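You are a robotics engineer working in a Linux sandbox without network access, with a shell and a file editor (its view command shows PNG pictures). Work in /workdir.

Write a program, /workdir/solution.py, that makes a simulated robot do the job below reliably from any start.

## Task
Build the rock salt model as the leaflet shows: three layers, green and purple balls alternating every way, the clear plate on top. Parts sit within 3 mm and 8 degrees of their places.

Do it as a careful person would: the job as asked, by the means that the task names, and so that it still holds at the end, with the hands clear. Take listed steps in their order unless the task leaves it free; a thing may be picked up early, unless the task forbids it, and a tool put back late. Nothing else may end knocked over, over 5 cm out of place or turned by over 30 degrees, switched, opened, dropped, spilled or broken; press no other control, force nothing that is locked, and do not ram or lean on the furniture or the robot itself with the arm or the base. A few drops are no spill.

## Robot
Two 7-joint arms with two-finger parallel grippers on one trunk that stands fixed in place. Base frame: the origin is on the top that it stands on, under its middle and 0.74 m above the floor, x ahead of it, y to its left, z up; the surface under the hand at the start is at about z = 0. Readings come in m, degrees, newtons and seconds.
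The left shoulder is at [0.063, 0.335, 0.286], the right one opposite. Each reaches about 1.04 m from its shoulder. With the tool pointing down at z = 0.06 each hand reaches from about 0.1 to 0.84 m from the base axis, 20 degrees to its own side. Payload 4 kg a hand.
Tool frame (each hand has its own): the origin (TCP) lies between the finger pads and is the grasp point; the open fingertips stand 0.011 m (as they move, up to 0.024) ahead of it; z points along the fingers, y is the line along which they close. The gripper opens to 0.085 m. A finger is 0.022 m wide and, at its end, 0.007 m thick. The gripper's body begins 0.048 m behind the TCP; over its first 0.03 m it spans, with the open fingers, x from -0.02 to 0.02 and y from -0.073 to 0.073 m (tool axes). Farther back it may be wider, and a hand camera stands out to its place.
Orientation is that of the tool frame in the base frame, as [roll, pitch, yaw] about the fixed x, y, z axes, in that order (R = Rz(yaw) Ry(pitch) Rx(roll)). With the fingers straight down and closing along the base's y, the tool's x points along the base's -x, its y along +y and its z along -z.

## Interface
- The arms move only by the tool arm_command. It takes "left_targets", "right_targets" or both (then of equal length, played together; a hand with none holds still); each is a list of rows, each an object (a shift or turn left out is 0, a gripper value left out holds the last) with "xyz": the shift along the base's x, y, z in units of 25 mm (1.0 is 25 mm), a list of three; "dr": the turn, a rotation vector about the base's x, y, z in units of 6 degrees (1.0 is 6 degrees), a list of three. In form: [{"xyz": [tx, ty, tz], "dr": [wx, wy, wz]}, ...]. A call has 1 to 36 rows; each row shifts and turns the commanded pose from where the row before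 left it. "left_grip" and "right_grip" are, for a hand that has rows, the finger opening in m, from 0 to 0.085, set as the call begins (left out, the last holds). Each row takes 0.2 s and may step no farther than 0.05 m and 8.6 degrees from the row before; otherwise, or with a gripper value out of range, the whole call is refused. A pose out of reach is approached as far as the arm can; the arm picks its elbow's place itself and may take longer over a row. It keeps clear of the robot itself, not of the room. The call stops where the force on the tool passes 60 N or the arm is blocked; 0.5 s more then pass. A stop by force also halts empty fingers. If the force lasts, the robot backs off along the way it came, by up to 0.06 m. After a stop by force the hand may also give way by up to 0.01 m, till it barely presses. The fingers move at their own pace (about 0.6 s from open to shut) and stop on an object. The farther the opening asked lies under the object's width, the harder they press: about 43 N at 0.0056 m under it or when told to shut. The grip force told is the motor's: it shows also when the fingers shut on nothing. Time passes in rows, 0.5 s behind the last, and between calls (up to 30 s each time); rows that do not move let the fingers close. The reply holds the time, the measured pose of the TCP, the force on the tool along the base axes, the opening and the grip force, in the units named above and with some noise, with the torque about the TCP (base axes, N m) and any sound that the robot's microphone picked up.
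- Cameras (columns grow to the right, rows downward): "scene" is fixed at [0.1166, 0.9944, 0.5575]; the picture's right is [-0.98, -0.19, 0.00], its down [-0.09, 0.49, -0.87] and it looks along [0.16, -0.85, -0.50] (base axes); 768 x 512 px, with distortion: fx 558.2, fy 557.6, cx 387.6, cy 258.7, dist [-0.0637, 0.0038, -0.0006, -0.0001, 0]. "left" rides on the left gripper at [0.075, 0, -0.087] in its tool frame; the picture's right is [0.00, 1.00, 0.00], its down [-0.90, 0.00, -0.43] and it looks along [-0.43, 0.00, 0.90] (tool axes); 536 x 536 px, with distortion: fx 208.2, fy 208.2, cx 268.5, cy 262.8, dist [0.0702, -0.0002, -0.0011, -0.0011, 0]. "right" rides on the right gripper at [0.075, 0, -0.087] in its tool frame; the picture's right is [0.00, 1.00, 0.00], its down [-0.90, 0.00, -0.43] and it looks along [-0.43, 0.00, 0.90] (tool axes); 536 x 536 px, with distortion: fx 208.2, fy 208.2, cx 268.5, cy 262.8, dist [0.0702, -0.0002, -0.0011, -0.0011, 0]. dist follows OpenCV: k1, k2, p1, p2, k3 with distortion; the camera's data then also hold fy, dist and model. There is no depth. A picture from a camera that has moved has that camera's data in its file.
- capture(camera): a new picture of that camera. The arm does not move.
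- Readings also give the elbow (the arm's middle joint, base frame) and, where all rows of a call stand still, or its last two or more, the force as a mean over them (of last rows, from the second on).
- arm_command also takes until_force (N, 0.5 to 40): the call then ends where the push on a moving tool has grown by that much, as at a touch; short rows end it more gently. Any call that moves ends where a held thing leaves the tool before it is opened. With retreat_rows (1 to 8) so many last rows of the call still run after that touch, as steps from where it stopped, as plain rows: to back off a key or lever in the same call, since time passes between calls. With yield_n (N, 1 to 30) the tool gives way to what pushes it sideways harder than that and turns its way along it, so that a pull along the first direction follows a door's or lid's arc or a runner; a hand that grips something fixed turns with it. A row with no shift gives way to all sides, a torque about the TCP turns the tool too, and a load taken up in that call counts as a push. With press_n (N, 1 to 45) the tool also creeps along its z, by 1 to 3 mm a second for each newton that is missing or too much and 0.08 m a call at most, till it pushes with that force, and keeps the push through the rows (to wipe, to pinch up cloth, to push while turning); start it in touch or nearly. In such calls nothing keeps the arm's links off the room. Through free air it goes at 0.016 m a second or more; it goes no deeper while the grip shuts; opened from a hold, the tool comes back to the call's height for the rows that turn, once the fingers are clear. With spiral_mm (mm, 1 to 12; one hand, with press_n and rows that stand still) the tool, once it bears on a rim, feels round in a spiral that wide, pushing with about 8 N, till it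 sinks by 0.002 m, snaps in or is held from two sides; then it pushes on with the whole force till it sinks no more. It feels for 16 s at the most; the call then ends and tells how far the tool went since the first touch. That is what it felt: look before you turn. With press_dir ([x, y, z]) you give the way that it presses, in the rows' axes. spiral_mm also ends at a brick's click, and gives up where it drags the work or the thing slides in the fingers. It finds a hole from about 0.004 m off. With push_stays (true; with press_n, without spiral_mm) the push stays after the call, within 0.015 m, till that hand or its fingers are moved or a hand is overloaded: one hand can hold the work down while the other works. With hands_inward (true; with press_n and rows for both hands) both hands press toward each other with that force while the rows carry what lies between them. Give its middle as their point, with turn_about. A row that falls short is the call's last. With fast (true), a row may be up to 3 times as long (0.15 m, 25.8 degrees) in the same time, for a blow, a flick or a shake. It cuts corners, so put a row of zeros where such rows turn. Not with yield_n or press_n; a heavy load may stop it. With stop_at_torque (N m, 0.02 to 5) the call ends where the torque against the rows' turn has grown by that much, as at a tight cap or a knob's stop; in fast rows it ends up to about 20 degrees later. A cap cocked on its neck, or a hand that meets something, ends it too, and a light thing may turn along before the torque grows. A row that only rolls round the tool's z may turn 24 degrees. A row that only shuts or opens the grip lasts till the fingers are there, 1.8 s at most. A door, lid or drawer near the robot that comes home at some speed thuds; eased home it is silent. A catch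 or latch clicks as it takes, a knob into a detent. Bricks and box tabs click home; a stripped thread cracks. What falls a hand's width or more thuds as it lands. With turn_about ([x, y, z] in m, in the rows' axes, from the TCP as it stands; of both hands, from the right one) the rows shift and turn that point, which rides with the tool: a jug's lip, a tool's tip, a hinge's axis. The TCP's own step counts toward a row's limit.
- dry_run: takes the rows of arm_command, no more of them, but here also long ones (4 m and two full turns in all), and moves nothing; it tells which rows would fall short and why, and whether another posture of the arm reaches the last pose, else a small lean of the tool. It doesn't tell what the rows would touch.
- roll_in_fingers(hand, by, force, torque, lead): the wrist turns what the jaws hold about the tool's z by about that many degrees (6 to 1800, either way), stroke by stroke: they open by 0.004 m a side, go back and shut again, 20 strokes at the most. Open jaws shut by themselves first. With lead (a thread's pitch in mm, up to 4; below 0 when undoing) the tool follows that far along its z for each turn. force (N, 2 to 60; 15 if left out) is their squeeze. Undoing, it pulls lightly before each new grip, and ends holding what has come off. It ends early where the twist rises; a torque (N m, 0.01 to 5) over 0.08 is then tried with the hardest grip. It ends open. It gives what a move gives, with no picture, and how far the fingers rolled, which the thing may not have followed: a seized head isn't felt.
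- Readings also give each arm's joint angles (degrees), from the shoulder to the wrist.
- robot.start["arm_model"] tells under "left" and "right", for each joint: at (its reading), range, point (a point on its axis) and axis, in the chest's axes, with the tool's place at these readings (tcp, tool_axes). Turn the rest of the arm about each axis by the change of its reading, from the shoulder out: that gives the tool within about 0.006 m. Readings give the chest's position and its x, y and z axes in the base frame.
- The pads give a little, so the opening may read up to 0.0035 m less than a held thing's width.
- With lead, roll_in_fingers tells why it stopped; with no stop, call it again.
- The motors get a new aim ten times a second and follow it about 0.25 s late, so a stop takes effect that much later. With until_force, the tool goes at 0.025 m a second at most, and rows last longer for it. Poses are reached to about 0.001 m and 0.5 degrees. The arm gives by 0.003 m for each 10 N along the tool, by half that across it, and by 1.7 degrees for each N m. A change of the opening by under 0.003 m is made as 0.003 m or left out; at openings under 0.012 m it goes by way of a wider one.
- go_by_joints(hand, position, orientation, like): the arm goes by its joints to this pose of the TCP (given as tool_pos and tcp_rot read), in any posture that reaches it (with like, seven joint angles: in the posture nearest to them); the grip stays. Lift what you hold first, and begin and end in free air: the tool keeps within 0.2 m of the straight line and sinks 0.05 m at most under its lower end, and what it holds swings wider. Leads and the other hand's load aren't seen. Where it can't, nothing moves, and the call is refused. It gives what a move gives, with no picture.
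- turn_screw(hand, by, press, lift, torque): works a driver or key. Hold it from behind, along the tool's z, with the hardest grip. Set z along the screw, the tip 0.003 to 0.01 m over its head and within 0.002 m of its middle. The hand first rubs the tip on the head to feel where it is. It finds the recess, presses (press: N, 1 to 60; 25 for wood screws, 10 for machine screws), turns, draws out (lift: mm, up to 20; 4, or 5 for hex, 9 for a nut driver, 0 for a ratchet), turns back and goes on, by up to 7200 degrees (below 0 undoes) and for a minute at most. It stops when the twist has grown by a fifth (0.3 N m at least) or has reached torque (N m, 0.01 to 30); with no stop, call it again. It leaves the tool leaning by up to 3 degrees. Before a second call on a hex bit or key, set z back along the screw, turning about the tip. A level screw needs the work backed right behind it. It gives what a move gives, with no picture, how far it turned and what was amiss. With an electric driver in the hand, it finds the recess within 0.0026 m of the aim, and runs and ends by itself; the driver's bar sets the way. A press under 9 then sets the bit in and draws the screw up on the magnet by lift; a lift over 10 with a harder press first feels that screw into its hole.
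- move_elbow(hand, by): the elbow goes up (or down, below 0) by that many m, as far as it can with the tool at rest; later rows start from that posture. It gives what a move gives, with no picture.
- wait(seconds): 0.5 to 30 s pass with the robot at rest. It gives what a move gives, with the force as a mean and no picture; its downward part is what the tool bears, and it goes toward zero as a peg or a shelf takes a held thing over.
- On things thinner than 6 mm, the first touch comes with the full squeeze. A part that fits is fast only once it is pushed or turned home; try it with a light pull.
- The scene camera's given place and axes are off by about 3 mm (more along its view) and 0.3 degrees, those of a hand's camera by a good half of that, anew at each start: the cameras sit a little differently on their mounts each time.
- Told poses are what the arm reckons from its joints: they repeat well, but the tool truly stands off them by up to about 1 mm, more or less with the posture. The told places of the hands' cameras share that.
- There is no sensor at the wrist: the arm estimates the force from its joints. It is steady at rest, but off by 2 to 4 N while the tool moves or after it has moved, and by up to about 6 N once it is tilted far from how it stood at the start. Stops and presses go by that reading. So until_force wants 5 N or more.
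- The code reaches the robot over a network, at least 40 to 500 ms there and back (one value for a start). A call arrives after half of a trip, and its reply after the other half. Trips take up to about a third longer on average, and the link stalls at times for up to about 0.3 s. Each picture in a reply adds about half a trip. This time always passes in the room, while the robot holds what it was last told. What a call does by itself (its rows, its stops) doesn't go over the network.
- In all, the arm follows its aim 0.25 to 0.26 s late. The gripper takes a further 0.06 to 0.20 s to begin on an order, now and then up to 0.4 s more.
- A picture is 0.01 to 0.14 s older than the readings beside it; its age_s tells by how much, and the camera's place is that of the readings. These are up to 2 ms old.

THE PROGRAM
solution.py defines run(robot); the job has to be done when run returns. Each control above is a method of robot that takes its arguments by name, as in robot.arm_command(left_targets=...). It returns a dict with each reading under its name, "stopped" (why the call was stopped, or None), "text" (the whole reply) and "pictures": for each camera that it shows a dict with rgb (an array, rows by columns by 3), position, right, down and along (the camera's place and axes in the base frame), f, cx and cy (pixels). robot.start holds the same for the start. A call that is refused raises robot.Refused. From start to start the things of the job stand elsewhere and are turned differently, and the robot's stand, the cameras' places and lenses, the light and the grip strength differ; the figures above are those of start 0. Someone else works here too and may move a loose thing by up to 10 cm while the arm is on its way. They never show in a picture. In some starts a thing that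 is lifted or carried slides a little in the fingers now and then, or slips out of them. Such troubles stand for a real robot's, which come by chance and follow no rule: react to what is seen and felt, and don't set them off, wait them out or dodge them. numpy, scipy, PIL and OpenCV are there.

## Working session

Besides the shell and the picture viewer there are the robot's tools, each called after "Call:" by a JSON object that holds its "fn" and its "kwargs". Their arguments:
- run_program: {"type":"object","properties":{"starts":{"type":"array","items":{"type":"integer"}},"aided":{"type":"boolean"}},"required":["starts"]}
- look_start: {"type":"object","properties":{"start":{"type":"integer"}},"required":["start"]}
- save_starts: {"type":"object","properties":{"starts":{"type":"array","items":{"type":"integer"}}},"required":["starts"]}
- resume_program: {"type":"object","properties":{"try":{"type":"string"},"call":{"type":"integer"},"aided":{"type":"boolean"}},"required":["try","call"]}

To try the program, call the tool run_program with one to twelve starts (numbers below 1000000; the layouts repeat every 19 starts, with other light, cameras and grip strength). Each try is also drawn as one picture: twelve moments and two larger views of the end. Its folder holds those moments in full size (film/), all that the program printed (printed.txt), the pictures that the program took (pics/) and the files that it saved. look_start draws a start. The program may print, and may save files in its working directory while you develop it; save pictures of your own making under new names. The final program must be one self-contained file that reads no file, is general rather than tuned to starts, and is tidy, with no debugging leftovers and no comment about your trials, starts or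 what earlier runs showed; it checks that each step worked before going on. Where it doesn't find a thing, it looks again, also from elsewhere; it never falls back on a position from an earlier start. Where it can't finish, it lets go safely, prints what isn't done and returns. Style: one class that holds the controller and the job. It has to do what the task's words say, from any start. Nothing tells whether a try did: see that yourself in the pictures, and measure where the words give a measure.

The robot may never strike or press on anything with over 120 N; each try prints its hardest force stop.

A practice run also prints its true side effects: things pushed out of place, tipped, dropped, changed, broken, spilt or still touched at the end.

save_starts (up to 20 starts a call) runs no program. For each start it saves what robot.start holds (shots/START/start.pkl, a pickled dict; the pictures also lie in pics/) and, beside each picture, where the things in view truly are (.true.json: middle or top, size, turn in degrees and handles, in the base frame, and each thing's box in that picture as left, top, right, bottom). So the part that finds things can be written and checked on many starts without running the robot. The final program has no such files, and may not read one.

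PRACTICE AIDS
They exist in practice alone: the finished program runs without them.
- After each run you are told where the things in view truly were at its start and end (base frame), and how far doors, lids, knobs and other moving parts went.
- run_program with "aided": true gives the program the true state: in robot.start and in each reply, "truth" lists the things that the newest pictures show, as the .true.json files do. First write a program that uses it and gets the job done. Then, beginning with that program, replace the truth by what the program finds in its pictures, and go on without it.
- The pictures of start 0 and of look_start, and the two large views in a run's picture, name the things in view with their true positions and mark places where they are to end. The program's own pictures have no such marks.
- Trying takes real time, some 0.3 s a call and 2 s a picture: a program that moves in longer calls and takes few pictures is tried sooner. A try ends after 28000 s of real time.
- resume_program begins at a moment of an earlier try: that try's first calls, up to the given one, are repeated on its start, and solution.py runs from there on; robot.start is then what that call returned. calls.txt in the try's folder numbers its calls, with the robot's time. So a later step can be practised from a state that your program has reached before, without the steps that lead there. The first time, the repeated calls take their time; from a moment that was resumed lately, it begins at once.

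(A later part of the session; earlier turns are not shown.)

View /workdir/dev/a.png

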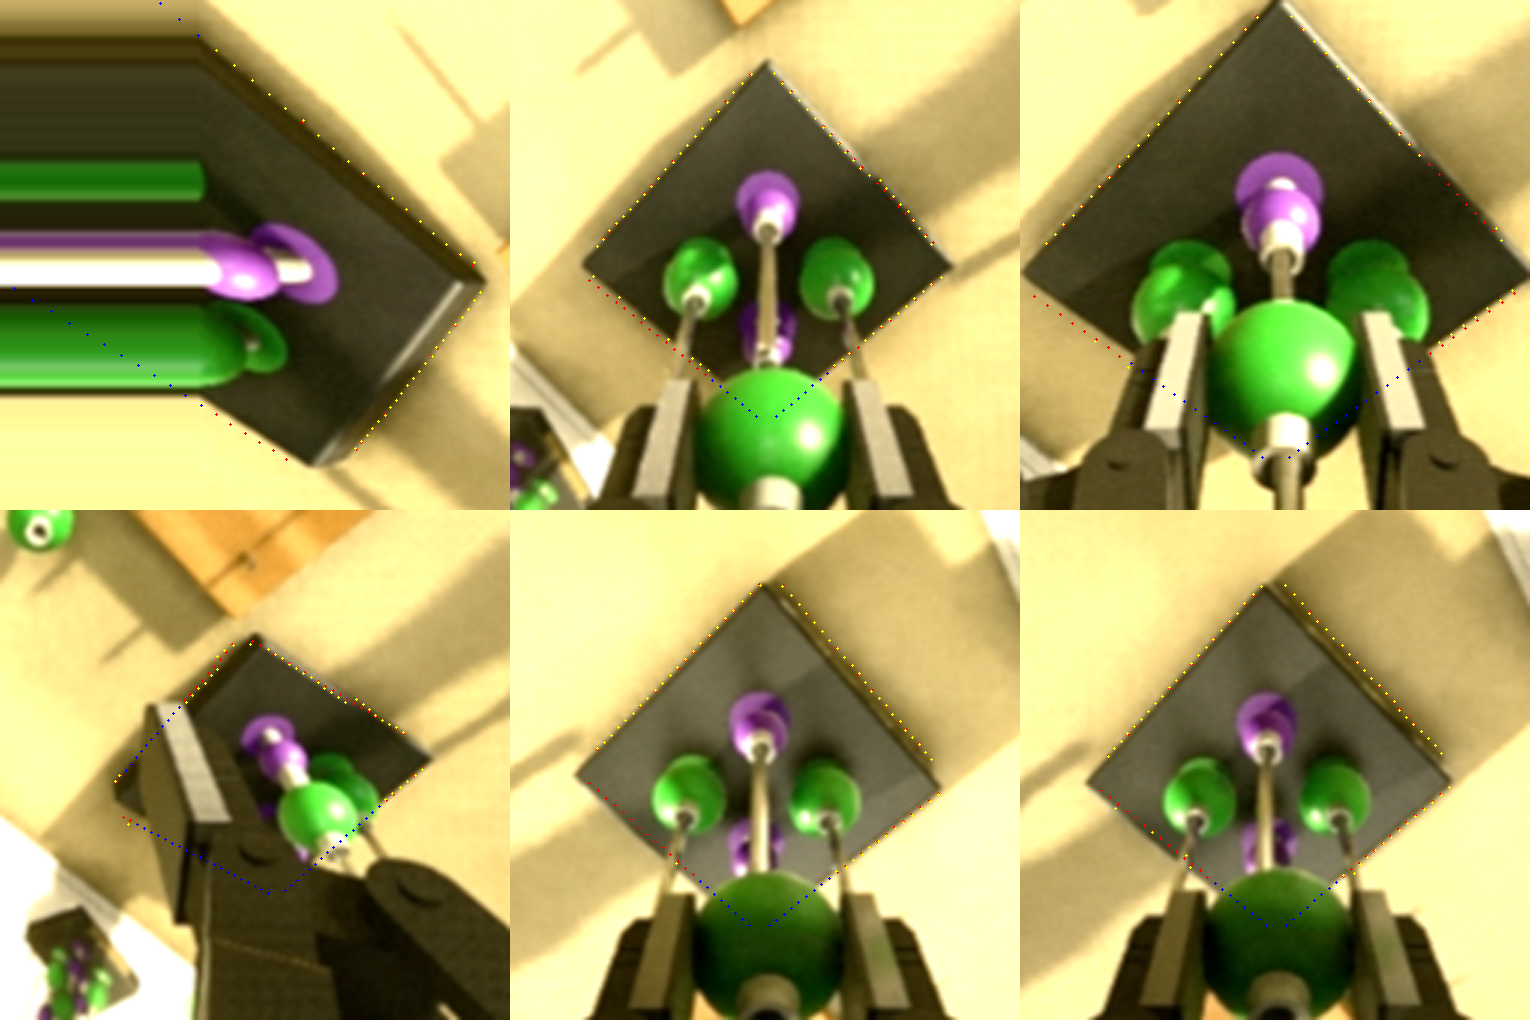

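```bash
cd /workdir && wc -l src/*.py dev/*.py && cat build.sh && cat src/a_head.py src/b_vision.py
```

```text
  187 src/a_head.py
  291 src/b_vision.py
  187 src/c_fits.py
  110 src/d_space.py
  586 src/f_job.py
   23 dev/cam.py
  167 dev/collect1.py
   37 dev/common.py
   16 dev/data.py
   62 dev/debug.py
   28 dev/ld.py
   17 dev/mont.py
  134 dev/motion.py
    9 dev/mounts.py
   15 dev/t1.py
    6 dev/t2.py
 1875 total
#!/bin/sh
cd /workdir; cat src/[a-z]_*.py > solution.py; [ "$1" = d ] && cat dev/debug.py >> solution.py; python -m pyflakes solution.py 2>/dev/null; python -c "import ast;ast.parse(open('solution.py').read())"; wc -l solution.py
"""Builds the rock salt model: twelve balls threaded on four rods, layer by layer, then the top plate.

Lengths are in metres and angles in degrees. A tool pose is [x, y, z, heading, lean, roll]: heading
is the bearing of the side that carries the camera, and lean tips the tool so that the camera rises.
"""
from types import SimpleNamespace as Bag

import cv2
import numpy as np
from scipy.spatial.transform import Rotation

HANDS = ("left", "right")
SIDE = {"left": 1.0, "right": -1.0}
UP = np.array([0.0, 0.0, 1.0])
FLIP = np.diag([1.0, -1.0, -1.0])

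# The kit.
COLOURS = ("green", "purple")
RADIUS = {"green": 0.016, "purple": 0.011, "plate": 0.009}  # where each part is gripped
SLEEVE_HALF, SLEEVE_RADIUS, BORE_RADIUS = 0.022, 0.0055, 0.0036
BASE_HALF, BASE_TOP, DOT_RADIUS = 0.0642, 0.020, 0.0141
PITCH, ROD_TOP, ROD_RADIUS, LAYERS = 0.044, 0.166, 0.0025, 3
PLATE_HALF, PLATE_THICK, HOLE_RADIUS = 0.0342, 0.004, 0.0026
KNOB_MIDDLE, KNOB_TOP, PLATE_SEAT = 0.02, 0.027, BASE_TOP + LAYERS * PITCH
BOARD_HALF, BOARD_TOP, PEG_TOP = np.array([0.085, 0.055]), 0.012, 0.028
PEGS = np.array([[x, y, 0.0] for x in (-0.056, 0.0, 0.056) for y in (-0.03, 0.03)])
LEAFLET_HALF, LEAFLET_DEPTH, LEAFLET_TOP = 0.21, 0.193, 0.265

# The part of the table that is searched, as (x, y) of two corners.
AREA = np.array([[-0.04, -0.68], [0.76, 0.68]])

# The hands.
FINGER_AHEAD = 0.024  # fingertips ahead of the TCP, at the openings used for gripping
WIDE = 0.085
TRANSIT, HIGH = 0.23, 0.32  # TCP heights that clear the rods, and everything
GAP, SQUEEZE = 0.011, 0.007  # opening beyond a part's width, and grip under it
HOVER = 0.065  # length of the slow approach to a part
TOUCH = 6.0  # newtons that end a careful move
LOWEST = 0.124  # TCP height at which the palm still clears a rod's tip
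PARK = (0.39, 0.56, 0.34, 35.0)
# Places (x, y, z, heading) from which the left hand looks the table over; the right one mirrors them.
TOURS = (((0.30, 0.47, 0.33, 110.0), (0.33, 0.27, 0.33, 0.0), (0.28, 0.10, 0.33, -100.0)),
         ((0.26, 0.54, 0.33, 170.0), (0.42, 0.40, 0.33, 40.0), (0.42, 0.12, 0.33, -20.0), (0.22, 0.12, 0.33, -165.0)))

# Ways to grip, each with its cost: the tool's lean, and how far the fingertips reach past the grip point.
STANDING_LEANS = {0: 0.0, -10: 0.9, 10: 0.9, -20: 1.2, 20: 1.2, -28: 1.3, 28: 1.3, -36: 1.5, 36: 1.5, -44: 1.8, 44: 1.8}
LYING_LEANS = {-26: 2.0, -33: 2.1, -19: 2.3, 0: 4.5, 20: 4.8}
DEPTHS = {0.012: 0.0, 0.0085: 0.15, 0.0055: 0.4}
# Offsets (towards the camera, sideways) at which a part is offered to the rods, one try after another.
NUDGES = ((0, 0), (0, 0), (0.003, 0), (-0.003, 0), (0, 0.003), (0, -0.003))


# ---------------------------------------------------------------- geometry

def unit(v):
    return v / np.maximum(np.linalg.norm(v, axis=-1, keepdims=True), 1e-12)


def dot(a, b):
    return np.sum(a * b, axis=-1)


def wrap(angle, period=360.0):
    return (angle + period / 2) % period - period / 2


def bearing(v):
    return np.degrees(np.arctan2(v[..., 1], v[..., 0]))


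def level(angle):
    """The horizontal unit vector of that bearing."""
    a = np.radians(angle)
    return np.stack([np.cos(a), np.sin(a), np.zeros_like(a)], -1)


def spin(angle):
    """The rotation about the vertical by that angle."""
    return np.stack(np.broadcast_arrays(level(angle), level(angle + 90.0), UP), -1)


def at_height(point, z):
    return np.array([point[0], point[1], z])


def apart(a, b):
    """The horizontal distance between two points."""
    return np.linalg.norm((a - b)[..., :2], axis=-1)


def angle_between(a, b):
    return np.degrees(np.arccos(np.clip(dot(unit(a), unit(b)), -1, 1)))


def across(axis):
    """Two unit vectors square to the axis and to each other."""
    first = unit(np.cross(axis, [0.53, 0.61, 0.59]))
    return first, np.cross(axis, first)


def ring(axis, count):
    """Unit vectors all round the axis."""
    first, second = across(axis)
    a = np.linspace(0, 2 * np.pi, count, endpoint=False)[:, None]
    return first[..., None, :] * np.cos(a) + second[..., None, :] * np.sin(a)


def make_pose(point, heading, lean=0.0, roll=0.0):
    return np.array([*point, heading, lean, roll], float)


def shifted(pose, shift):
    return pose + np.concatenate([shift, np.zeros_like(shift)], -1)


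def raised(pose, z):
    """The pose, lifted to that height if it is lower."""
    return np.maximum(pose, [-np.inf, -np.inf, z, -np.inf, -np.inf, -np.inf])


def drawn_back(pose, length):
    return shifted(pose, -length * tool_axes(pose)[..., 2])


def tool_axes(pose):
    turns = Rotation.from_euler("ZXY", (pose[..., [3, 5, 4]] * [1, 1, -1]).reshape(-1, 3), degrees=True)
    return turns.as_matrix().reshape(*pose.shape[:-1], 3, 3) @ FLIP


def pose_of(point, axes):
    angles = Rotation.from_matrix(axes @ FLIP).as_euler("ZXY", degrees=True)
    return np.concatenate([point, angles[..., [0, 2, 1]] * [1, -1, 1]], -1)


def pose_gap(a, b):
    """The distance and the angle between two poses."""
    return np.linalg.norm(a[:3] - b[:3]), np.degrees(Rotation.from_matrix(tool_axes(a).T @ tool_axes(b)).magnitude())


def line(a, b, step=0.035, turn=7.0):
    """Poses from a to b, no more than a row apart."""
    count = max(np.linalg.norm(b[:3] - a[:3]) / step, np.linalg.norm(b[3:] - a[3:]) / turn, 1)
    return np.linspace(a, b, int(np.ceil(count)) + 1)


def part_axes(axis, beside):
    """Axes whose third is the given one, and whose second is as near as can be to beside."""
    first = unit(np.cross(beside, axis))
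    return np.column_stack([first, np.cross(axis, first), axis])


def grip_point(part):
    return part.centre + part.axes[:, 2] * (KNOB_MIDDLE if part.kind == "plate" else 0.0)


def rod_feet(base):
    """Where the rods stand. Rods 0 and 2 have the green dots."""
    return base.centre + level(base.yaw + 45.0 + 90.0 * np.arange(4)) * PITCH / np.sqrt(2)


def seat(base, rod, layer):
    return at_height(rod_feet(base)[rod], BASE_TOP + PITCH * (layer + 0.5))


def colour_at(rod, layer):
    return COLOURS[(rod + layer) % 2]


def gripper_spheres(width):
    """Spheres (x, y, z, radius) in the tool frame that fill the hand at that opening, fingers first."""
    h = width / 2
    tip = min(np.sqrt(0.057 ** 2 - (h - 0.005) ** 2) - 0.032, 0.0245)
    half = [(x, h + 0.0035, tip - z, 0.0036) for x in (-0.0075, 0, 0.0075) for z in (0.003, 0.01, 0.017, 0.024)]
    half += [(x, h + y, tip - z, r) for x in (-0.005, 0.005) for y, z, r in ((0.006, 0.022, 0.005), (0.008, 0.031, 0.008))]
    half += [(x, h + y, tip - z, 0.011) for x in (-0.004, 0.004) for y, z in ((0.011, 0.041), (0.022, 0.051))]
    for t in np.linspace(0, 1, 6):
        y, z = np.array([h + 0.008, tip - 0.045]) * (1 - t) + np.array([0.013, -0.077]) * t
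        half += [(x, y, z, 0.0075) for x in (-0.012, 0.012)]
    for t in (0.3, 0.65, 1.0):
        y, z = np.array([h + 0.022, tip - 0.051]) * (1 - t) + np.array([0.057, -0.07 - 0.3 * h]) * t
        half.append((0.0, y, z, 0.014))
    half += [(0.0, 0.028, -0.083, 0.024), (0.062, 0.024, -0.165, 0.028)]
    half = np.array(half)
    middle = [(0, 0, -0.072, 0.022), (0, 0, -0.108, 0.04), (0.048, 0, -0.112, 0.018), (0.079, 0, -0.096, 0.025)]
    middle += [(0, 0, -z, 0.05) for z in (0.15, 0.19, 0.23, 0.27, 0.31)]
    return np.vstack([np.stack([half, half * [1, -1, 1, 1]], 1).reshape(-1, 4), middle])


# ---------------------------------------------------------------- pictures

def project(view, points):
    """Pixels of base-frame points; what lies behind the camera falls far outside the picture."""
    local = (points - view.origin) @ view.axes
    depth = np.maximum(local[..., 2], 1e-3)
    x, y = local[..., 0] / depth, local[..., 1] / depth
    k1, k2, p1, p2, k3 = view.dist
    r2 = np.minimum(x * x + y * y, 6.0)
    radial = 1 + r2 * (k1 + r2 * (k2 + r2 * k3))
    bent = np.stack([x * radial + 2 * p1 * x * y + p2 * (r2 + 2 * x * x),
                     y * radial + 2 * p2 * x * y + p1 * (r2 + 2 * y * y)], -1)
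    pixels = bent * np.diag(view.lens)[:2] + view.lens[:2, 2]
    return np.where(((local[..., 2] > 0.01) & (r2 < 6.0))[..., None], pixels, -1e4)


def rays(view, pixels):
    flat = cv2.undistortPointsIter(np.asarray(pixels, float).reshape(-1, 1, 2), view.lens, view.dist, None, None,
                                   (cv2.TERM_CRITERIA_COUNT, 20, 0))[:, 0]
    return unit(np.c_[flat, np.ones(len(flat))] @ view.axes.T)


def sample(image, pixels):
    """The picture's values at those pixels, zero outside it."""
    flat = pixels.reshape(-1, 2).astype(np.float32)
    padded = np.resize(flat, (len(flat) // 512 + 1, 512, 2))
    values = cv2.remap(image, padded, None, cv2.INTER_LINEAR)
    return values.reshape(-1, *image.shape[2:])[:len(flat)].reshape(pixels.shape[:-1] + image.shape[2:])


def outline(view, centre, radius, count=32):
    """Points on a sphere's rim as the camera sees it, and the outward directions there."""
    sight = centre - view.origin
    sine = min(radius / np.linalg.norm(sight), 0.9)
    outward = ring(unit(sight), count) * np.sqrt(1 - sine ** 2) - unit(sight) * sine
    return centre + radius * outward, outward


def paint(view, canvas, points, value):
    """Fills the convex hull of the points as the camera sees it."""
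    pixels = project(view, points)
    pixels = pixels[pixels[:, 0] > -5e3]
    if len(pixels) > 2:
        cv2.fillConvexPoly(canvas, cv2.convexHull(np.round(pixels * 8).astype(np.int32)), value, shift=3)


def paint_capsule(view, canvas, start, end, radius, value):
    stops = np.linspace(start, end, int(np.linalg.norm(end - start) / 0.05) + 2)
    rims = [outline(view, stop, radius, 20)[0] for stop in stops]
    for pair in zip(rims, rims[1:]):
        paint(view, canvas, np.vstack(pair), value)


def paint_post(view, canvas, foot, bottom, top, radius, value):
    rim = ring(UP, 20) * radius
    paint(view, canvas, np.vstack([at_height(foot, bottom) + rim, at_height(foot, top) + rim]), value)


def open_area(view, tool, width):
    """The part of the picture that the camera's own hand does not hide."""
    clear = np.ones(view.image.shape[:2], np.float32)
    clear[[0, 1, -2, -1]] = clear[:, [0, 1, -2, -1]] = 0
    for *centre, radius in gripper_spheres(width):
        if centre[2] > -0.09:
            paint(view, clear, outline(view, tool[:3] + tool_axes(tool) @ centre, radius + 0.001, 12)[0], 0)
    clear[int(project(view, tool[:3] + tool_axes(tool) @ [0.02, 0, -0.053])[1]):] = 0
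    return clear


def hiding(view, capsules):
    """A copy of the view in which whatever lies behind these capsules counts as unseen."""
    view = Bag(**{**vars(view), "clear": view.clear.copy()})
    for start, end, radius in capsules:
        paint_capsule(view, view.clear, start, end, radius, 0)
    return view


def exposure(view, point):
    """How well a point is seen: 0 if hidden, up to 1 from straight above."""
    return float(sample(view.clear, project(view, point[None]))[0] * unit(view.origin - point)[2])


def on_ray(view, point, z):
    """The point at height z that the camera sees in line with this one."""
    return view.origin + (point - view.origin) * (view.origin[2] - z) / (view.origin[2] - point[2])


def make_view(picture, tool, width):
    """A hand camera's picture, with its colours reckoned against the table's."""
    left, _, right = np.linalg.svd(np.column_stack([picture["right"], picture["down"], picture["along"]]))
    view = Bag(origin=np.array(picture["position"], float), axes=left @ right, dist=np.array(picture["dist"], float),
               lens=np.array([[picture["f"], 0, picture["cx"]], [0, picture["fy"], picture["cy"]], [0, 0, 1.0]]),
               image=cv2.GaussianBlur(picture["rgb"].astype(np.float32), (0, 0), 0.7))
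    view.told = view.origin, view.axes
    view.clear = open_area(view, tool, width)
    logs = np.log(view.image + 8)
    shades = np.dstack([logs[..., 1] - logs[..., 0], logs[..., 2] - logs[..., 1], logs.mean(2)])
    grid = np.argwhere(view.clear[::6, ::6] > 0) * 6
    sights = rays(view, grid[:, ::-1])
    ground = view.origin + sights * (view.origin[2] / np.maximum(-sights[:, 2:], 1e-3))
    bare = (np.abs(ground[:, :2] - [0.27, 0.02]) < [0.25, 0.54]).all(1)
    seen = shades[tuple(grid[bare if bare.sum() > 200 else ...].T)]
    seen = seen[seen[:, 2] >= np.percentile(seen[:, 2], 35)]
    greener, bluer, lighter = np.moveaxis(shades - np.median(seen, 0), 2, 0)
    view.tint = {"green": np.minimum(greener, (greener - bluer) / 2),
                 "purple": np.minimum((bluer - greener) / 2, 0.25 - greener),
                 "dark": -lighter, "pale": bluer + greener, "wood": -greener - 0.15 * bluer}
    return view


def mounted(view, mount):
    """Corrects the camera's told place by a shift and a turn along the camera's own axes."""
    origin, axes = view.told
    view.origin = origin + axes @ mount[:3]
    view.axes = axes @ Rotation.from_rotvec(mount[3:]).as_matrix()
    return view


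def find_edges(view, points, outward, tint, step, reach):
    """Seeks an edge across a model's contour where the tint falls outward by about that step or more."""
    pixels = project(view, points)
    normals = project(view, points + 1e-4 * outward) - pixels
    along = project(view, points + 1e-4 * np.cross(outward, unit(points - view.origin))) - pixels
    normals = unit(normals - unit(along) * dot(normals, unit(along))[:, None])
    offsets = np.arange(-reach - 2, reach + 2.25, 0.5)
    lines = pixels[:, None] + normals[:, None] * offsets[:, None]
    colours, tints, free = sample(view.image, lines), sample(view.tint[tint], lines), sample(view.clear, lines) > 0.99
    slope = np.linalg.norm(colours[:, 5:-3] - colours[:, 3:-5], axis=2)
    fall = np.clip((tints[:, :-8] - tints[:, 8:]) / step, 0, 1)
    peak = np.pad((slope[:, 1:-1] >= slope[:, :-2]) & (slope[:, 1:-1] >= slope[:, 2:]), ((0, 0), (1, 1)))
    score = np.sqrt(slope) * fall * peak * free[:, :-8] * free[:, 8:] * (1 - 0.4 * (offsets[4:-4] / reach) ** 2)
    rows, best = np.arange(len(pixels)), np.clip(score.argmax(1), 1, score.shape[1] - 2)
    before, here, after = (slope[rows, best + k] for k in (-1, 0, 1))
    offset = offsets[4:-4][best] + 0.25 * (before - after) / np.minimum(before - 2 * here + after, -1e-6)
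    found = (score[rows, best] > 0) & (fall[rows, best] > 0.5) & (here > 2.5)
    return Bag(pixels=pixels + normals * np.where(found, offset, 0)[:, None], normals=normals, found=found,
               exposed=free[:, len(offsets) // 2 - 4:len(offsets) // 2 + 5].all(1))


def misfit(view, points, edges):
    """How far, in pixels, the found edges lie outside the model's contour."""
    return dot(edges.pixels - project(view, points), edges.normals)[edges.found]


def settle(contours, start, spread, reaches):
    """Fits a model to its edges.

    contours(parameters) lists (view, points, outward directions, tint, step), and
    spread is how far each parameter may plausibly lie from its start. Returns the parameters,
    their uncertainty, and the share of the exposed contour that agrees with them.
    """
    start, spread = np.asarray(start, float), np.asarray(spread, float)
    scaled = np.zeros(len(start))
    for reach in reaches:
        edges = [find_edges(*part, reach) for part in contours(start + scaled * spread)]

        def errors(x):
            parts = contours(start + x * spread)
            return np.concatenate([misfit(*part[:2], e) for part, e in zip(parts, edges)])

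        for _ in range(4):
            now = errors(scaled)
            slopes = np.column_stack([(errors(scaled + 1e-3 * e) - now) / 1e-3 for e in np.eye(len(start))])
            weights = 1 / (1 + (now / max(0.35, reach / 6)) ** 2) / 0.7 ** 2
            normal = slopes.T @ (slopes * weights[:, None]) + np.eye(len(start))
            scaled = scaled - np.linalg.solve(normal, slopes.T @ (now * weights) + scaled)
    agreeing = np.sum(np.abs(errors(scaled)) < 0.8)
    return Bag(x=start + scaled * spread, sigma=np.sqrt(np.diag(np.linalg.inv(normal))) * spread, count=agreeing,
               share=agreeing / max(sum((e.exposed | e.found).sum() for e in edges), 1))


def slab_rim(view, centre, axes, half, thick, count=22):
    """The outline of a rectangular slab whose underside has that centre, as the camera sees it."""
    points, outward, half = [], [], np.resize(half, 5)
    for k, normal in enumerate(level(np.arange(4) * 90.0) @ axes.T):
        side = np.cross(axes[:, 2], normal)
        middle = centre + normal * half[k] + axes[:, 2] * thick
        if dot(view.origin - middle, normal) > 0:
            middle = middle - axes[:, 2] * thick
        points.append(middle + side * np.linspace(-0.88, 0.88, count)[:, None] * half[k + 1])
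        sight = np.cross(side, middle - view.origin)
        outward.append(np.tile(unit(sight) * np.sign(dot(sight, normal)), (count, 1)))
    return np.vstack(points), np.vstack(outward)


def disc_rim(view, centre, axis, radius, count):
    """The rim of a flat disc, with outward directions square to the line of sight."""
    spokes = ring(axis, count)
    points = centre + spokes * radius
    outward = unit(np.cross(np.cross(axis, spokes), points - view.origin))
    return points, outward * np.sign(dot(outward, spokes))[:, None]


# ---------------------------------------------------------------- flat things

def chart(views, z, shade, area=AREA, cell=0.003):
    """A map of the plane at height z: shade(view) averaged over the views, and how well each cell is seen."""
    xs, ys = np.arange(*area[:, 0], cell), np.arange(*area[:, 1], cell)
    points = np.stack([*np.meshgrid(xs, ys, indexing="ij"), np.full((len(xs), len(ys)), z)], -1)
    total, weight = np.zeros(points.shape[:2]), np.zeros(points.shape[:2])
    for view in views:
        pixels = project(view, points)
        steep = sample(view.clear, pixels) * unit(view.origin - points)[..., 2] ** 4
        total += steep * sample(shade(view).astype(np.float32), pixels)
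        weight += steep
    return Bag(value=total / np.maximum(weight, 1e-6), seen=np.minimum(weight / 0.03, 1), points=points, cell=cell)


def match_shape(plan, regions, size, yaws):
    """Scores a shape at each cell of a map. regions(u, v) lists (gain, mask) in the shape's own axes."""
    ticks = np.arange(-int(size / plan.cell), int(size / plan.cell) + 1) * plan.cell
    offsets = np.stack([*np.meshgrid(ticks, ticks, indexing="ij"), np.zeros((len(ticks),) * 2)], -1)
    layers = np.dstack([plan.value * plan.seen, plan.seen]).astype(np.float32)
    best, turn = np.full(plan.value.shape, -1.0), np.zeros(plan.value.shape)
    for yaw in yaws:
        score, cover = 0.0, 1.0
        for gain, mask in regions(offsets @ level(yaw), offsets @ level(yaw + 90.0)):
            means = cv2.filter2D(layers, -1, (mask / mask.sum()).astype(np.float32), borderType=cv2.BORDER_CONSTANT)
            score = score + gain * means[..., 0] / np.maximum(means[..., 1], 0.05)
            cover = np.minimum(cover, means[..., 1])
        score = score * np.minimum(cover / 0.5, 1)
        turn, best = np.where(score > best, yaw, turn), np.maximum(score, best)
    return best, turn


def best_places(plan, score, turn, least, spacing, count):
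    places, score = [], score.copy()
    while len(places) < count and score.max() > least:
        cell = np.unravel_index(score.argmax(), score.shape)
        places.append(Bag(centre=at_height(plan.points[cell], 0.0), yaw=float(turn[cell]), score=score[cell]))
        score[apart(plan.points, plan.points[cell]) < spacing] = -1
    return places


def slab_regions(half_u, half_v, inner, outer):
    def regions(u, v):
        beyond = np.maximum(np.abs(u) - half_u, np.abs(v) - half_v)
        return [(1, (beyond < 0) & (beyond > -inner)), (-1, (beyond > 0) & (beyond < outer))]
    return regions


def around(point, size):
    return np.array([point[:2] - size, point[:2] + size])


def spot_regions(inner, outer, gain):
    def regions(u, v):
        return [(1, np.hypot(u, v) < inner), (-gain, np.abs(np.hypot(u, v) - outer) < 0.004)]
    return regions


def spot_leaflet(views):
    """The middle of the leaflet's lower edge; yaw is the bearing that it leans away to."""
    def edge(u, v):
        beyond = np.abs(v) - LEAFLET_HALF
        return [(1, (np.abs(u) < 0.003) & (beyond < 0)), (-0.4, (np.abs(u) < 0.003) & (beyond > 0) & (beyond < 0.03))]

    plan = chart(views, 0.003, lambda view: np.clip(view.tint["pale"], -0.05, 0.3))
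    paper, _ = match_shape(plan, lambda u, v: [(1, (np.abs(u - 0.07) < 0.06) & (np.abs(v) < 0.15))], 0.16, [0.0])
    plan.value = np.clip(np.gradient(plan.value, axis=0) / 0.03, -1, 1) * cv2.erode(plan.seen, np.ones((5, 5)))
    score, turn = match_shape(plan, edge, 0.25, np.arange(-40.0, 41, 1))
    return best_places(plan, score * np.clip(paper / 0.13, 0, 1), turn, 0.4, 1.0, 1)


def spot_boards(views, area):
    plan = chart(views, BOARD_TOP, lambda view: np.clip((view.tint["wood"] - 0.04) / 0.1, 0, 1), area)
    score, turn = match_shape(plan, slab_regions(*BOARD_HALF, 0.02, 0.012), 0.12, np.arange(0.0, 180, 3))
    return best_places(plan, score, turn, 0.45, 0.1, 2)


def spot_bases(views, area):
    plan = chart(views, BASE_TOP, lambda view: np.clip(view.tint["dark"], -0.5, 1.6) - 3 * np.clip(view.tint["wood"], 0, 0.3), area)
    score, turn = match_shape(plan, slab_regions(BASE_HALF, BASE_HALF, 0.015, 0.015), 0.12, np.arange(0.0, 90, 4))
    return best_places(plan, score, turn, 0.15, 0.04, 4)


def spot_plates(views, area):
    plan = chart(views, 0.7 * KNOB_TOP, lambda view: np.clip(view.tint["dark"], -1.0, 1.5), area, 0.002)
    knob, _ = match_shape(plan, spot_regions(0.007, 0.024, 1), 0.035, [0.0])
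    plan = chart(views, PLATE_THICK, lambda view: np.clip(view.tint["pale"], -0.05, 0.4) / 0.2 * (view.tint["green"] < 0.15),
                 area, 0.002)
    score, turn = match_shape(plan, slab_regions(PLATE_HALF, PLATE_HALF, 0.014, 0.012), 0.07, np.arange(0.0, 90, 6))
    return best_places(plan, np.minimum(score, 1) * np.clip(knob / 0.5, 0, 1), turn, 0.2, 0.04, 5)


def spot_balls(views, colour, area):
    radius = RADIUS[colour]
    plan = chart(views, SLEEVE_HALF, lambda view: np.clip((view.tint[colour] - 0.18) / 0.2, 0, 1), area, 0.002)
    score, turn = match_shape(plan, spot_regions(radius, 1.3 * radius + 0.008, 1.4), 0.04, [0.0])
    return best_places(plan, score, turn, 0.2, 1.7 * radius, 9)
```

```bash
cd /workdir && cat src/c_fits.py src/d_space.py
```

```text
# ---------------------------------------------------------------- the things, measured closely

def leaflet_face(leaflet):
    """Points all over the leaflet's face."""
    slope = np.linspace([-0.006, 0.0, 0.0], [LEAFLET_DEPTH - 0.006, 0.0, LEAFLET_TOP], 24)
    width = np.linspace(-1, 1, 36)[:, None, None] * [0.0, LEAFLET_HALF + 0.008, 0.0]
    return leaflet.centre + (slope + width).reshape(-1, 3) @ spin(leaflet.yaw).T


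def fit_board(view, board):
    def contours(x):
        return [(view, *slab_rim(view, at_height(x, 0.0), spin(x[2]), BOARD_HALF, BOARD_TOP), "wood", 0.06)]

    fit = settle(contours, [*board.centre[:2], board.yaw], [0.008, 0.008, 4], (7, 3))
    return Bag(centre=at_height(fit.x, 0.0), yaw=fit.x[2]) if fit.count >= 45 else None


def stack_capsules(base, stacks):
    return [(seat(base, rod, 0), seat(base, rod, count - 1), 0.019) for rod, count in enumerate(stacks) if count]


def base_contours(view, x, stacks):
    """The base's outline and the rims of its bare dots, for x = its middle and its yaw."""
    base = Bag(centre=at_height(x, 0.0), yaw=x[2])
    parts = [(view, *slab_rim(view, base.centre, spin(base.yaw), BASE_HALF, BASE_TOP), "dark", 0.2)]
    for rod, foot in enumerate(rod_feet(base)):
        if not stacks[rod]:
            parts.append((view, *disc_rim(view, foot + BASE_TOP * UP, UP, DOT_RADIUS, 16), colour_at(rod, 0), 0.15))
    return parts


def fit_base(view, guess, stacks):
    """The base near that guess, or None if the picture does not show it there."""
    bare = hiding(view, stack_capsules(guess, stacks))
    fit = settle(lambda x: base_contours(bare, x, stacks), [*guess.centre[:2], guess.yaw], [0.004, 0.004, 3], (7, 3, 2))
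    base = Bag(centre=at_height(fit.x, 0.0), yaw=fit.x[2])
    if fit.count < 20 or fit.share < 0.45 or fit.sigma[:2].max() > 0.0008:
        return None
    drawn = draw_model(view, base, stacks)
    shown = [likeness(view, drawn, cv2.erode(np.uint8(drawn == label), np.ones((3, 3))) > 0) for label in (1, 2)]
    return base if min(shown) > 0.3 and max(shown) > 0.55 else None


def fit_mount(views, base):
    """Fits the camera's place on the hand, together with the bare base that all these views show."""
    def contours(x):
        return [part for view in views for part in base_contours(mounted(view, x[3:]), x, [0] * 4)]

    return settle(contours, [*base.centre[:2], base.yaw, 0, 0, 0, 0, 0, 0],
                  [0.01, 0.01, 5, 0.002, 0.002, 0.003, 0.004, 0.004, 0.004], (7, 4, 2))


def draw_model(view, base, stacks):
    """The colours that the camera should see on the base: 1 for green, 2 for purple."""
    canvas = np.zeros(view.clear.shape, np.uint8)
    feet = list(enumerate(rod_feet(base)))
    for rod, foot in feet:
        paint_post(view, canvas, foot, BASE_TOP, BASE_TOP, DOT_RADIUS, 1 + rod % 2)
    for layer in range(LAYERS):
        z = BASE_TOP + PITCH * (layer + 0.5)
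        for rod, foot in feet:
            if layer < stacks[rod]:
                radius = RADIUS[colour_at(rod, layer)]
                paint_post(view, canvas, foot, z - SLEEVE_HALF, z, SLEEVE_RADIUS, 0)
                paint(view, canvas, outline(view, at_height(foot, z), radius)[0], 1 + (rod + layer) % 2)
                paint_post(view, canvas, foot, z + 0.9 * radius, z + SLEEVE_HALF, SLEEVE_RADIUS, 0)
        for rod, foot in feet:
            if layer >= stacks[rod]:
                paint_post(view, canvas, foot, z - SLEEVE_HALF, z + SLEEVE_HALF, ROD_RADIUS, 0)
    for rod, foot in feet:
        paint_post(view, canvas, foot, PLATE_SEAT, ROD_TOP, ROD_RADIUS, 0)
    return canvas


def likeness(view, drawn, where):
    """The share of those pixels that have the colour drawn; a half if next to none is in sight."""
    where = where & (view.clear > 0.99)
    seen = np.where(view.tint["green"] > 0.2, 1, 2 * (view.tint["purple"] > 0.2))
    return (np.sum(seen[where] == drawn[where]) + 2) / (where.sum() + 4)


def shows_more(view, base, stacks, rod):
    """By how much the picture favours one more ball on that rod; from -1 to 1."""
    drawn = [draw_model(view, base, stacks + extra * (np.arange(4) == rod)) for extra in (0, 1)]
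    return likeness(view, drawn[1], drawn[0] != drawn[1]) - likeness(view, drawn[0], drawn[0] != drawn[1])


def fit_sphere(views, colour, centre, spread, reaches, axis=None):
    """Fits a ball's centre; blur makes the ball seem a little larger or smaller, which is fitted too."""
    def contours(x):
        parts = []
        for view in views:
            radius = RADIUS[colour] + x[3] * np.linalg.norm(centre - view.origin) / view.lens[0, 0]
            points, outward = outline(view, x[:3], radius, 48)
            if axis is not None:
                bare = np.linalg.norm(np.cross(outline(view, centre, 1e-3, 48)[1], flattened(axis, centre - view.origin)), axis=1)
                points, outward = (part[bare * RADIUS[colour] > 1.3 * SLEEVE_RADIUS] for part in (points, outward))
            parts.append((view, points, outward, colour, 0.2))
        return parts

    fit = settle(contours, [*centre, 0.0], [*spread, 0.25], reaches)
    fit.centre = fit.x[:3]
    return fit


def flattened(axis, sight):
    """The direction in which an axis seems to run, seen along that line of sight."""
    return unit(axis - unit(sight) * dot(axis, unit(sight))[..., None])


def sleeve_score(view, colour, centre, axes):
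    """How well the picture shows a ball's sleeve along each of these axes."""
    radius, eye = RADIUS[colour], view.origin - centre
    sight = unit(eye)
    axes = axes * np.sign(dot(axes, sight) + 1e-9)[:, None]
    facing = dot(axes, sight)
    side = unit(np.cross(axes, sight))
    front = np.cross(side, axes)
    neck = np.sqrt(radius ** 2 - SLEEVE_RADIUS ** 2)
    points, tangents, weights = [], [], []
    for end in (1, -1):
        for edge in (1, -1):
            for height in neck + (SLEEVE_HALF - neck) * np.arange(0.125, 1, 0.25):
                points.append(axes * end * height + side * edge * SLEEVE_RADIUS)
                tangents.append(axes)
                weights.append(np.sqrt(1 - facing ** 2) * (SLEEVE_HALF - neck) / 4)
    for height, size, shown in ((SLEEVE_HALF, SLEEVE_RADIUS, 0), (SLEEVE_HALF, BORE_RADIUS, 0), (neck, SLEEVE_RADIUS, 1),
                                (-SLEEVE_HALF, SLEEVE_RADIUS, 1), (-neck, SLEEVE_RADIUS, 1)):
        for a in np.radians(np.arange(7.5, 360, 15) if shown == 0 else np.arange(-82.5, 90, 15)):
            points.append(axes * height + (front * np.cos(a) + side * np.sin(a)) * size)
            tangents.append(side * np.cos(a) - front * np.sin(a))
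            weights.append(np.hypot(np.cos(a), np.sin(a) * facing) * size * np.radians(15) * (1 if shown else np.clip(facing * 3, 0.5, 1)))
    points, tangents, weights = np.array(points), np.array(tangents), np.array(weights)
    towards = unit(eye - points)
    hidden = (dot(points, towards) < 0) & (np.linalg.norm(np.cross(points, towards), axis=-1) < radius * 1.03)
    pixels = project(view, centre + points)
    normals = unit(project(view, centre + points + 1e-4 * tangents) - pixels)[..., ::-1] * [1, -1]
    before, after = sample(view.image, pixels - normals), sample(view.image, pixels + normals)
    contrast = np.linalg.norm(after - before, axis=-1) / (np.linalg.norm(after + before, axis=-1) + 30)
    edges = np.sum((np.tanh(contrast / 0.1) - 0.3) * weights * ~hidden * sample(view.clear, pixels), 0)

    ticks = np.linspace(-radius, radius, 21)
    grid = np.stack(np.meshgrid(ticks, ticks), -1).reshape(-1, 2)
    grid = grid[np.linalg.norm(grid, axis=1) < 0.92 * radius]
    skin = grid @ np.array(across(sight)) + np.sqrt(radius ** 2 - np.sum(grid ** 2, 1))[:, None] * sight
    pixels = project(view, centre + skin)
    tint = sample(view.tint[colour], pixels)
    grey = np.clip(1 - 2 * tint / max(np.percentile(tint, 70), 0.2), -1, 1) * sample(view.clear, pixels)
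    covered = np.zeros((len(axes), len(skin)), bool)
    for height in np.linspace(neck, SLEEVE_HALF, 5):
        towards = unit(eye - skin)
        reach = (height - axes @ skin.T) / np.maximum(axes @ towards.T, 1e-3)
        hit = skin + towards * reach[..., None] - axes[:, None] * height
        covered |= (reach > -0.002) & (np.linalg.norm(hit, axis=-1) < SLEEVE_RADIUS)
    return edges + covered @ grey * (ticks[1] - ticks[0]) ** 2 / 0.003


def fit_axis(view, colour, centre, near, within):
    """The direction of a ball's sleeve, within that angle of a given one."""
    for _ in range(3):
        turns = np.arange(300)
        tilt = np.arccos(1 - (1 - np.cos(np.radians(within))) * turns / turns[-1])[:, None]
        first, second = across(near)
        axes = near * np.cos(tilt) + np.sin(tilt) * (first * np.cos(2.4 * turns[:, None]) + second * np.sin(2.4 * turns[:, None]))
        near, within = axes[sleeve_score(view, colour, centre, axes).argmax()], within / 5
    return near


def fit_plate(views, centre, axes, spread, reaches):
    """Fits the plate's outline and holes; spread is for its middle and for its turns about x, y and z."""
    def turned(x):
        return Rotation.from_rotvec(x[3:], degrees=True).as_matrix() @ axes

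    def contours(x):
        parts, now = [], turned(x)
        for view in views:
            parts.append((view, *slab_rim(view, x[:3], now, PLATE_HALF, PLATE_THICK), "pale", 0.08))
            for hole in rod_feet(Bag(centre=UP * PLATE_THICK / 2, yaw=0.0)) @ now.T + x[:3]:
                points, outward = disc_rim(view, hole, now[:, 2], HOLE_RADIUS, 10)
                parts.append((view, points, -outward, "pale", 0.06))
        return parts

    fit = settle(contours, [*centre, 0, 0, 0], spread, reaches)
    fit.centre, fit.axes = fit.x[:3], turned(fit.x)
    return fit


# ---------------------------------------------------------------- room to move

def arm_geometry(start, hand):
    model = start["arm_model"][hand]
    points = np.array([*model["point"], model["tcp"]]) + start["chest position"]
    return Bag(shoulder=at_height(points[0], points[1, 2]), links=np.linalg.norm(np.diff(points[1::2], axis=0), axis=1),
               twist_sign=np.sign(np.dot(model["axis"][6], model["tool_axes"][2])))


def posture(arm, poses):
    """The arm at these tool poses with its elbow up: its wrist and elbow, and its last three joints' angles."""
    def angle(a, b, about):
        return np.degrees(np.arctan2(dot(np.cross(a, b), about), dot(a, b)))

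    upper, fore, tool = arm.links
    _, closing, pointing = np.moveaxis(tool_axes(poses), -1, 0)
    wrist = poses[..., :3] - tool * pointing
    span = np.linalg.norm(wrist - arm.shoulder, axis=-1, keepdims=True)
    towards = (wrist - arm.shoulder) / span
    normal = unit(np.cross(UP, towards))
    along = np.clip((upper ** 2 - fore ** 2 + span ** 2) / (2 * span), -upper, upper)
    elbow = arm.shoulder + towards * along + np.cross(towards, normal) * np.sqrt(upper ** 2 - along ** 2)
    forearm = unit(wrist - elbow)
    hinge = unit(np.cross(forearm, pointing))
    return Bag(wrist=wrist, elbow=elbow, span=span[..., 0], out=apart(wrist, arm.shoulder), roll=angle(normal, hinge, forearm),
               bend=angle(forearm, pointing, hinge), twist=angle(-hinge, closing, pointing))


def ease(limb):
    """How far a posture keeps from the arm's limits, in about degrees; below zero it is to be avoided."""
    return np.min([400 * (limb.span - 0.255), 400 * (0.73 - limb.span), 400 * (limb.out - 0.17), limb.bend - 18, 102 - limb.bend,
                   120 - np.abs(limb.roll), 150 - np.abs(limb.twist)], 0)


def swing(arm, a, b):
    """Poses from a to b that carry the wrist round the shoulder."""
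    path = np.linspace(a, b, 60)
    back = arm.links[2] * tool_axes(path)[..., 2]
    ends = (path[:, :3] - back - arm.shoulder)[[0, -1]]
    wrist = level(np.linspace(*bearing(ends), 60)) * np.linspace(*np.linalg.norm(ends[:, :2], axis=1), 60)[:, None]
    path[:, :2] = (arm.shoulder + wrist + back)[:, :2]
    count = max(60 * np.linalg.norm(np.diff(path[:, :3], axis=0), axis=1).max() / 0.04, np.linalg.norm(b[3:] - a[3:]) / 7)
    return np.array([np.interp(np.linspace(0, 59, int(count) + 2), np.arange(60), column) for column in path.T]).T


def part_capsules(part):
    axis = part.axes[:, 2]
    if part.kind != "plate":
        tip = axis * (SLEEVE_HALF - 0.003)
        return [(part.centre, part.centre, RADIUS[part.kind]), (part.centre - tip, part.centre + tip, SLEEVE_RADIUS)]
    along, beside = part.axes[:, 0] * PLATE_HALF, part.axes[:, 1] * PLATE_HALF
    strips = [(part.centre - along + beside * k, part.centre + along + beside * k, PLATE_THICK) for k in np.linspace(-1, 1, 11)]
    return strips + [(part.centre, grip_point(part), RADIUS["plate"] + 0.001)]


def part_spheres(part):
    """Spheres (x, y, z, radius) that cover a part."""
    if part.kind == "plate":
        return np.array([[*corner, 0.008] for corner in rod_feet(Bag(centre=np.zeros(3), yaw=0.0)) * 1.4 @ part.axes.T + part.centre])
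    return np.array([[*(part.centre + part.axes[:, 2] * k * (SLEEVE_HALF - 0.004)), SLEEVE_RADIUS if k else RADIUS[part.kind]]
                     for k in (-1, 0, 1)])


def limb_spheres(arm, poses, carried):
    """Centres and radii of spheres that fill the hand and the forearm at each of these poses."""
    limb = posture(arm, poses)
    hand = poses[..., None, :3] + carried[:, :3] @ np.swapaxes(tool_axes(poses), -1, -2)
    forearm = limb.wrist[..., None, :] + (limb.elbow - limb.wrist)[..., None, :] * np.linspace(0.12, 0.6, 5)[:, None]
    return np.concatenate([hand, forearm], -2), np.r_[carried[:, 3], [0.055] * 5]


def distances(points, solids):
    """How far each point is from the nearest of the solids, up to a hand's width."""
    flat = points.reshape(-1, 3)
    nearest = np.full(len(flat), 0.1)
    low, high = flat.min(0) - 0.1, flat.max(0) + 0.1
    for start, end, radius in solids.capsules:
        if (np.maximum(start, end) + radius > low).all() and (np.minimum(start, end) - radius < high).all():
            way = unit(end - start)
            along = np.clip((flat - start) @ way, 0, np.linalg.norm(end - start))
            nearest = np.minimum(nearest, np.linalg.norm(flat - start - along[:, None] * way, axis=1) - radius)
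    for slab, half, top in solids.slabs:
        beyond = np.abs((flat - slab.centre) @ spin(slab.yaw)) - [*np.resize(half, 2), top]
        nearest = np.minimum(nearest, np.linalg.norm(np.maximum(beyond, 0), axis=1) + np.minimum(beyond.max(1), 0))
    if solids.leaflet:
        u, v, z = ((flat - solids.leaflet.centre) @ spin(solids.leaflet.yaw)).T
        face = (z * LEAFLET_DEPTH - u * LEAFLET_TOP) / np.hypot(LEAFLET_DEPTH, LEAFLET_TOP)
        nearest = np.minimum(nearest, np.max([face, np.abs(v) - LEAFLET_HALF, u - LEAFLET_DEPTH, z - LEAFLET_TOP], 0) - 0.008)
    return nearest.reshape(points.shape[:-1])


def cheapest(arm, routes, costs, carried, solids):
    """Of these routes (rows of poses) the best that the arm can take: its index and its whole cost."""
    limb = posture(arm, routes)
    slack = ease(limb).min(1)
    costs = np.where(slack < 0, np.inf, costs + 0.2 * np.clip(1 - slack / 20, 0, 1))
    order = np.argsort(costs)[:min(np.isfinite(costs).sum(), 1500)]
    best = None, np.inf
    for batch in (order[k:k + 30] for k in range(0, len(order), 30)):
        if costs[batch[0]] >= best[1]:
            break
        centres, radii = limb_spheres(arm, routes[batch], carried)
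        gap = (np.minimum(distances(centres, solids), centres[..., 2]) - radii).min((1, 2))
        astray = np.clip((np.abs(centres[..., 1]) + radii).max((1, 2)) - 0.6, 0, None)
        total = costs[batch] + np.interp(gap, [-0.0015, 0.0, 0.002, 0.007], [4.0, 1.6, 0.6, 0.0], np.inf) + 20 * astray
        if total.min() < best[1]:
            best = batch[total.argmin()], total.min()
    return best
```

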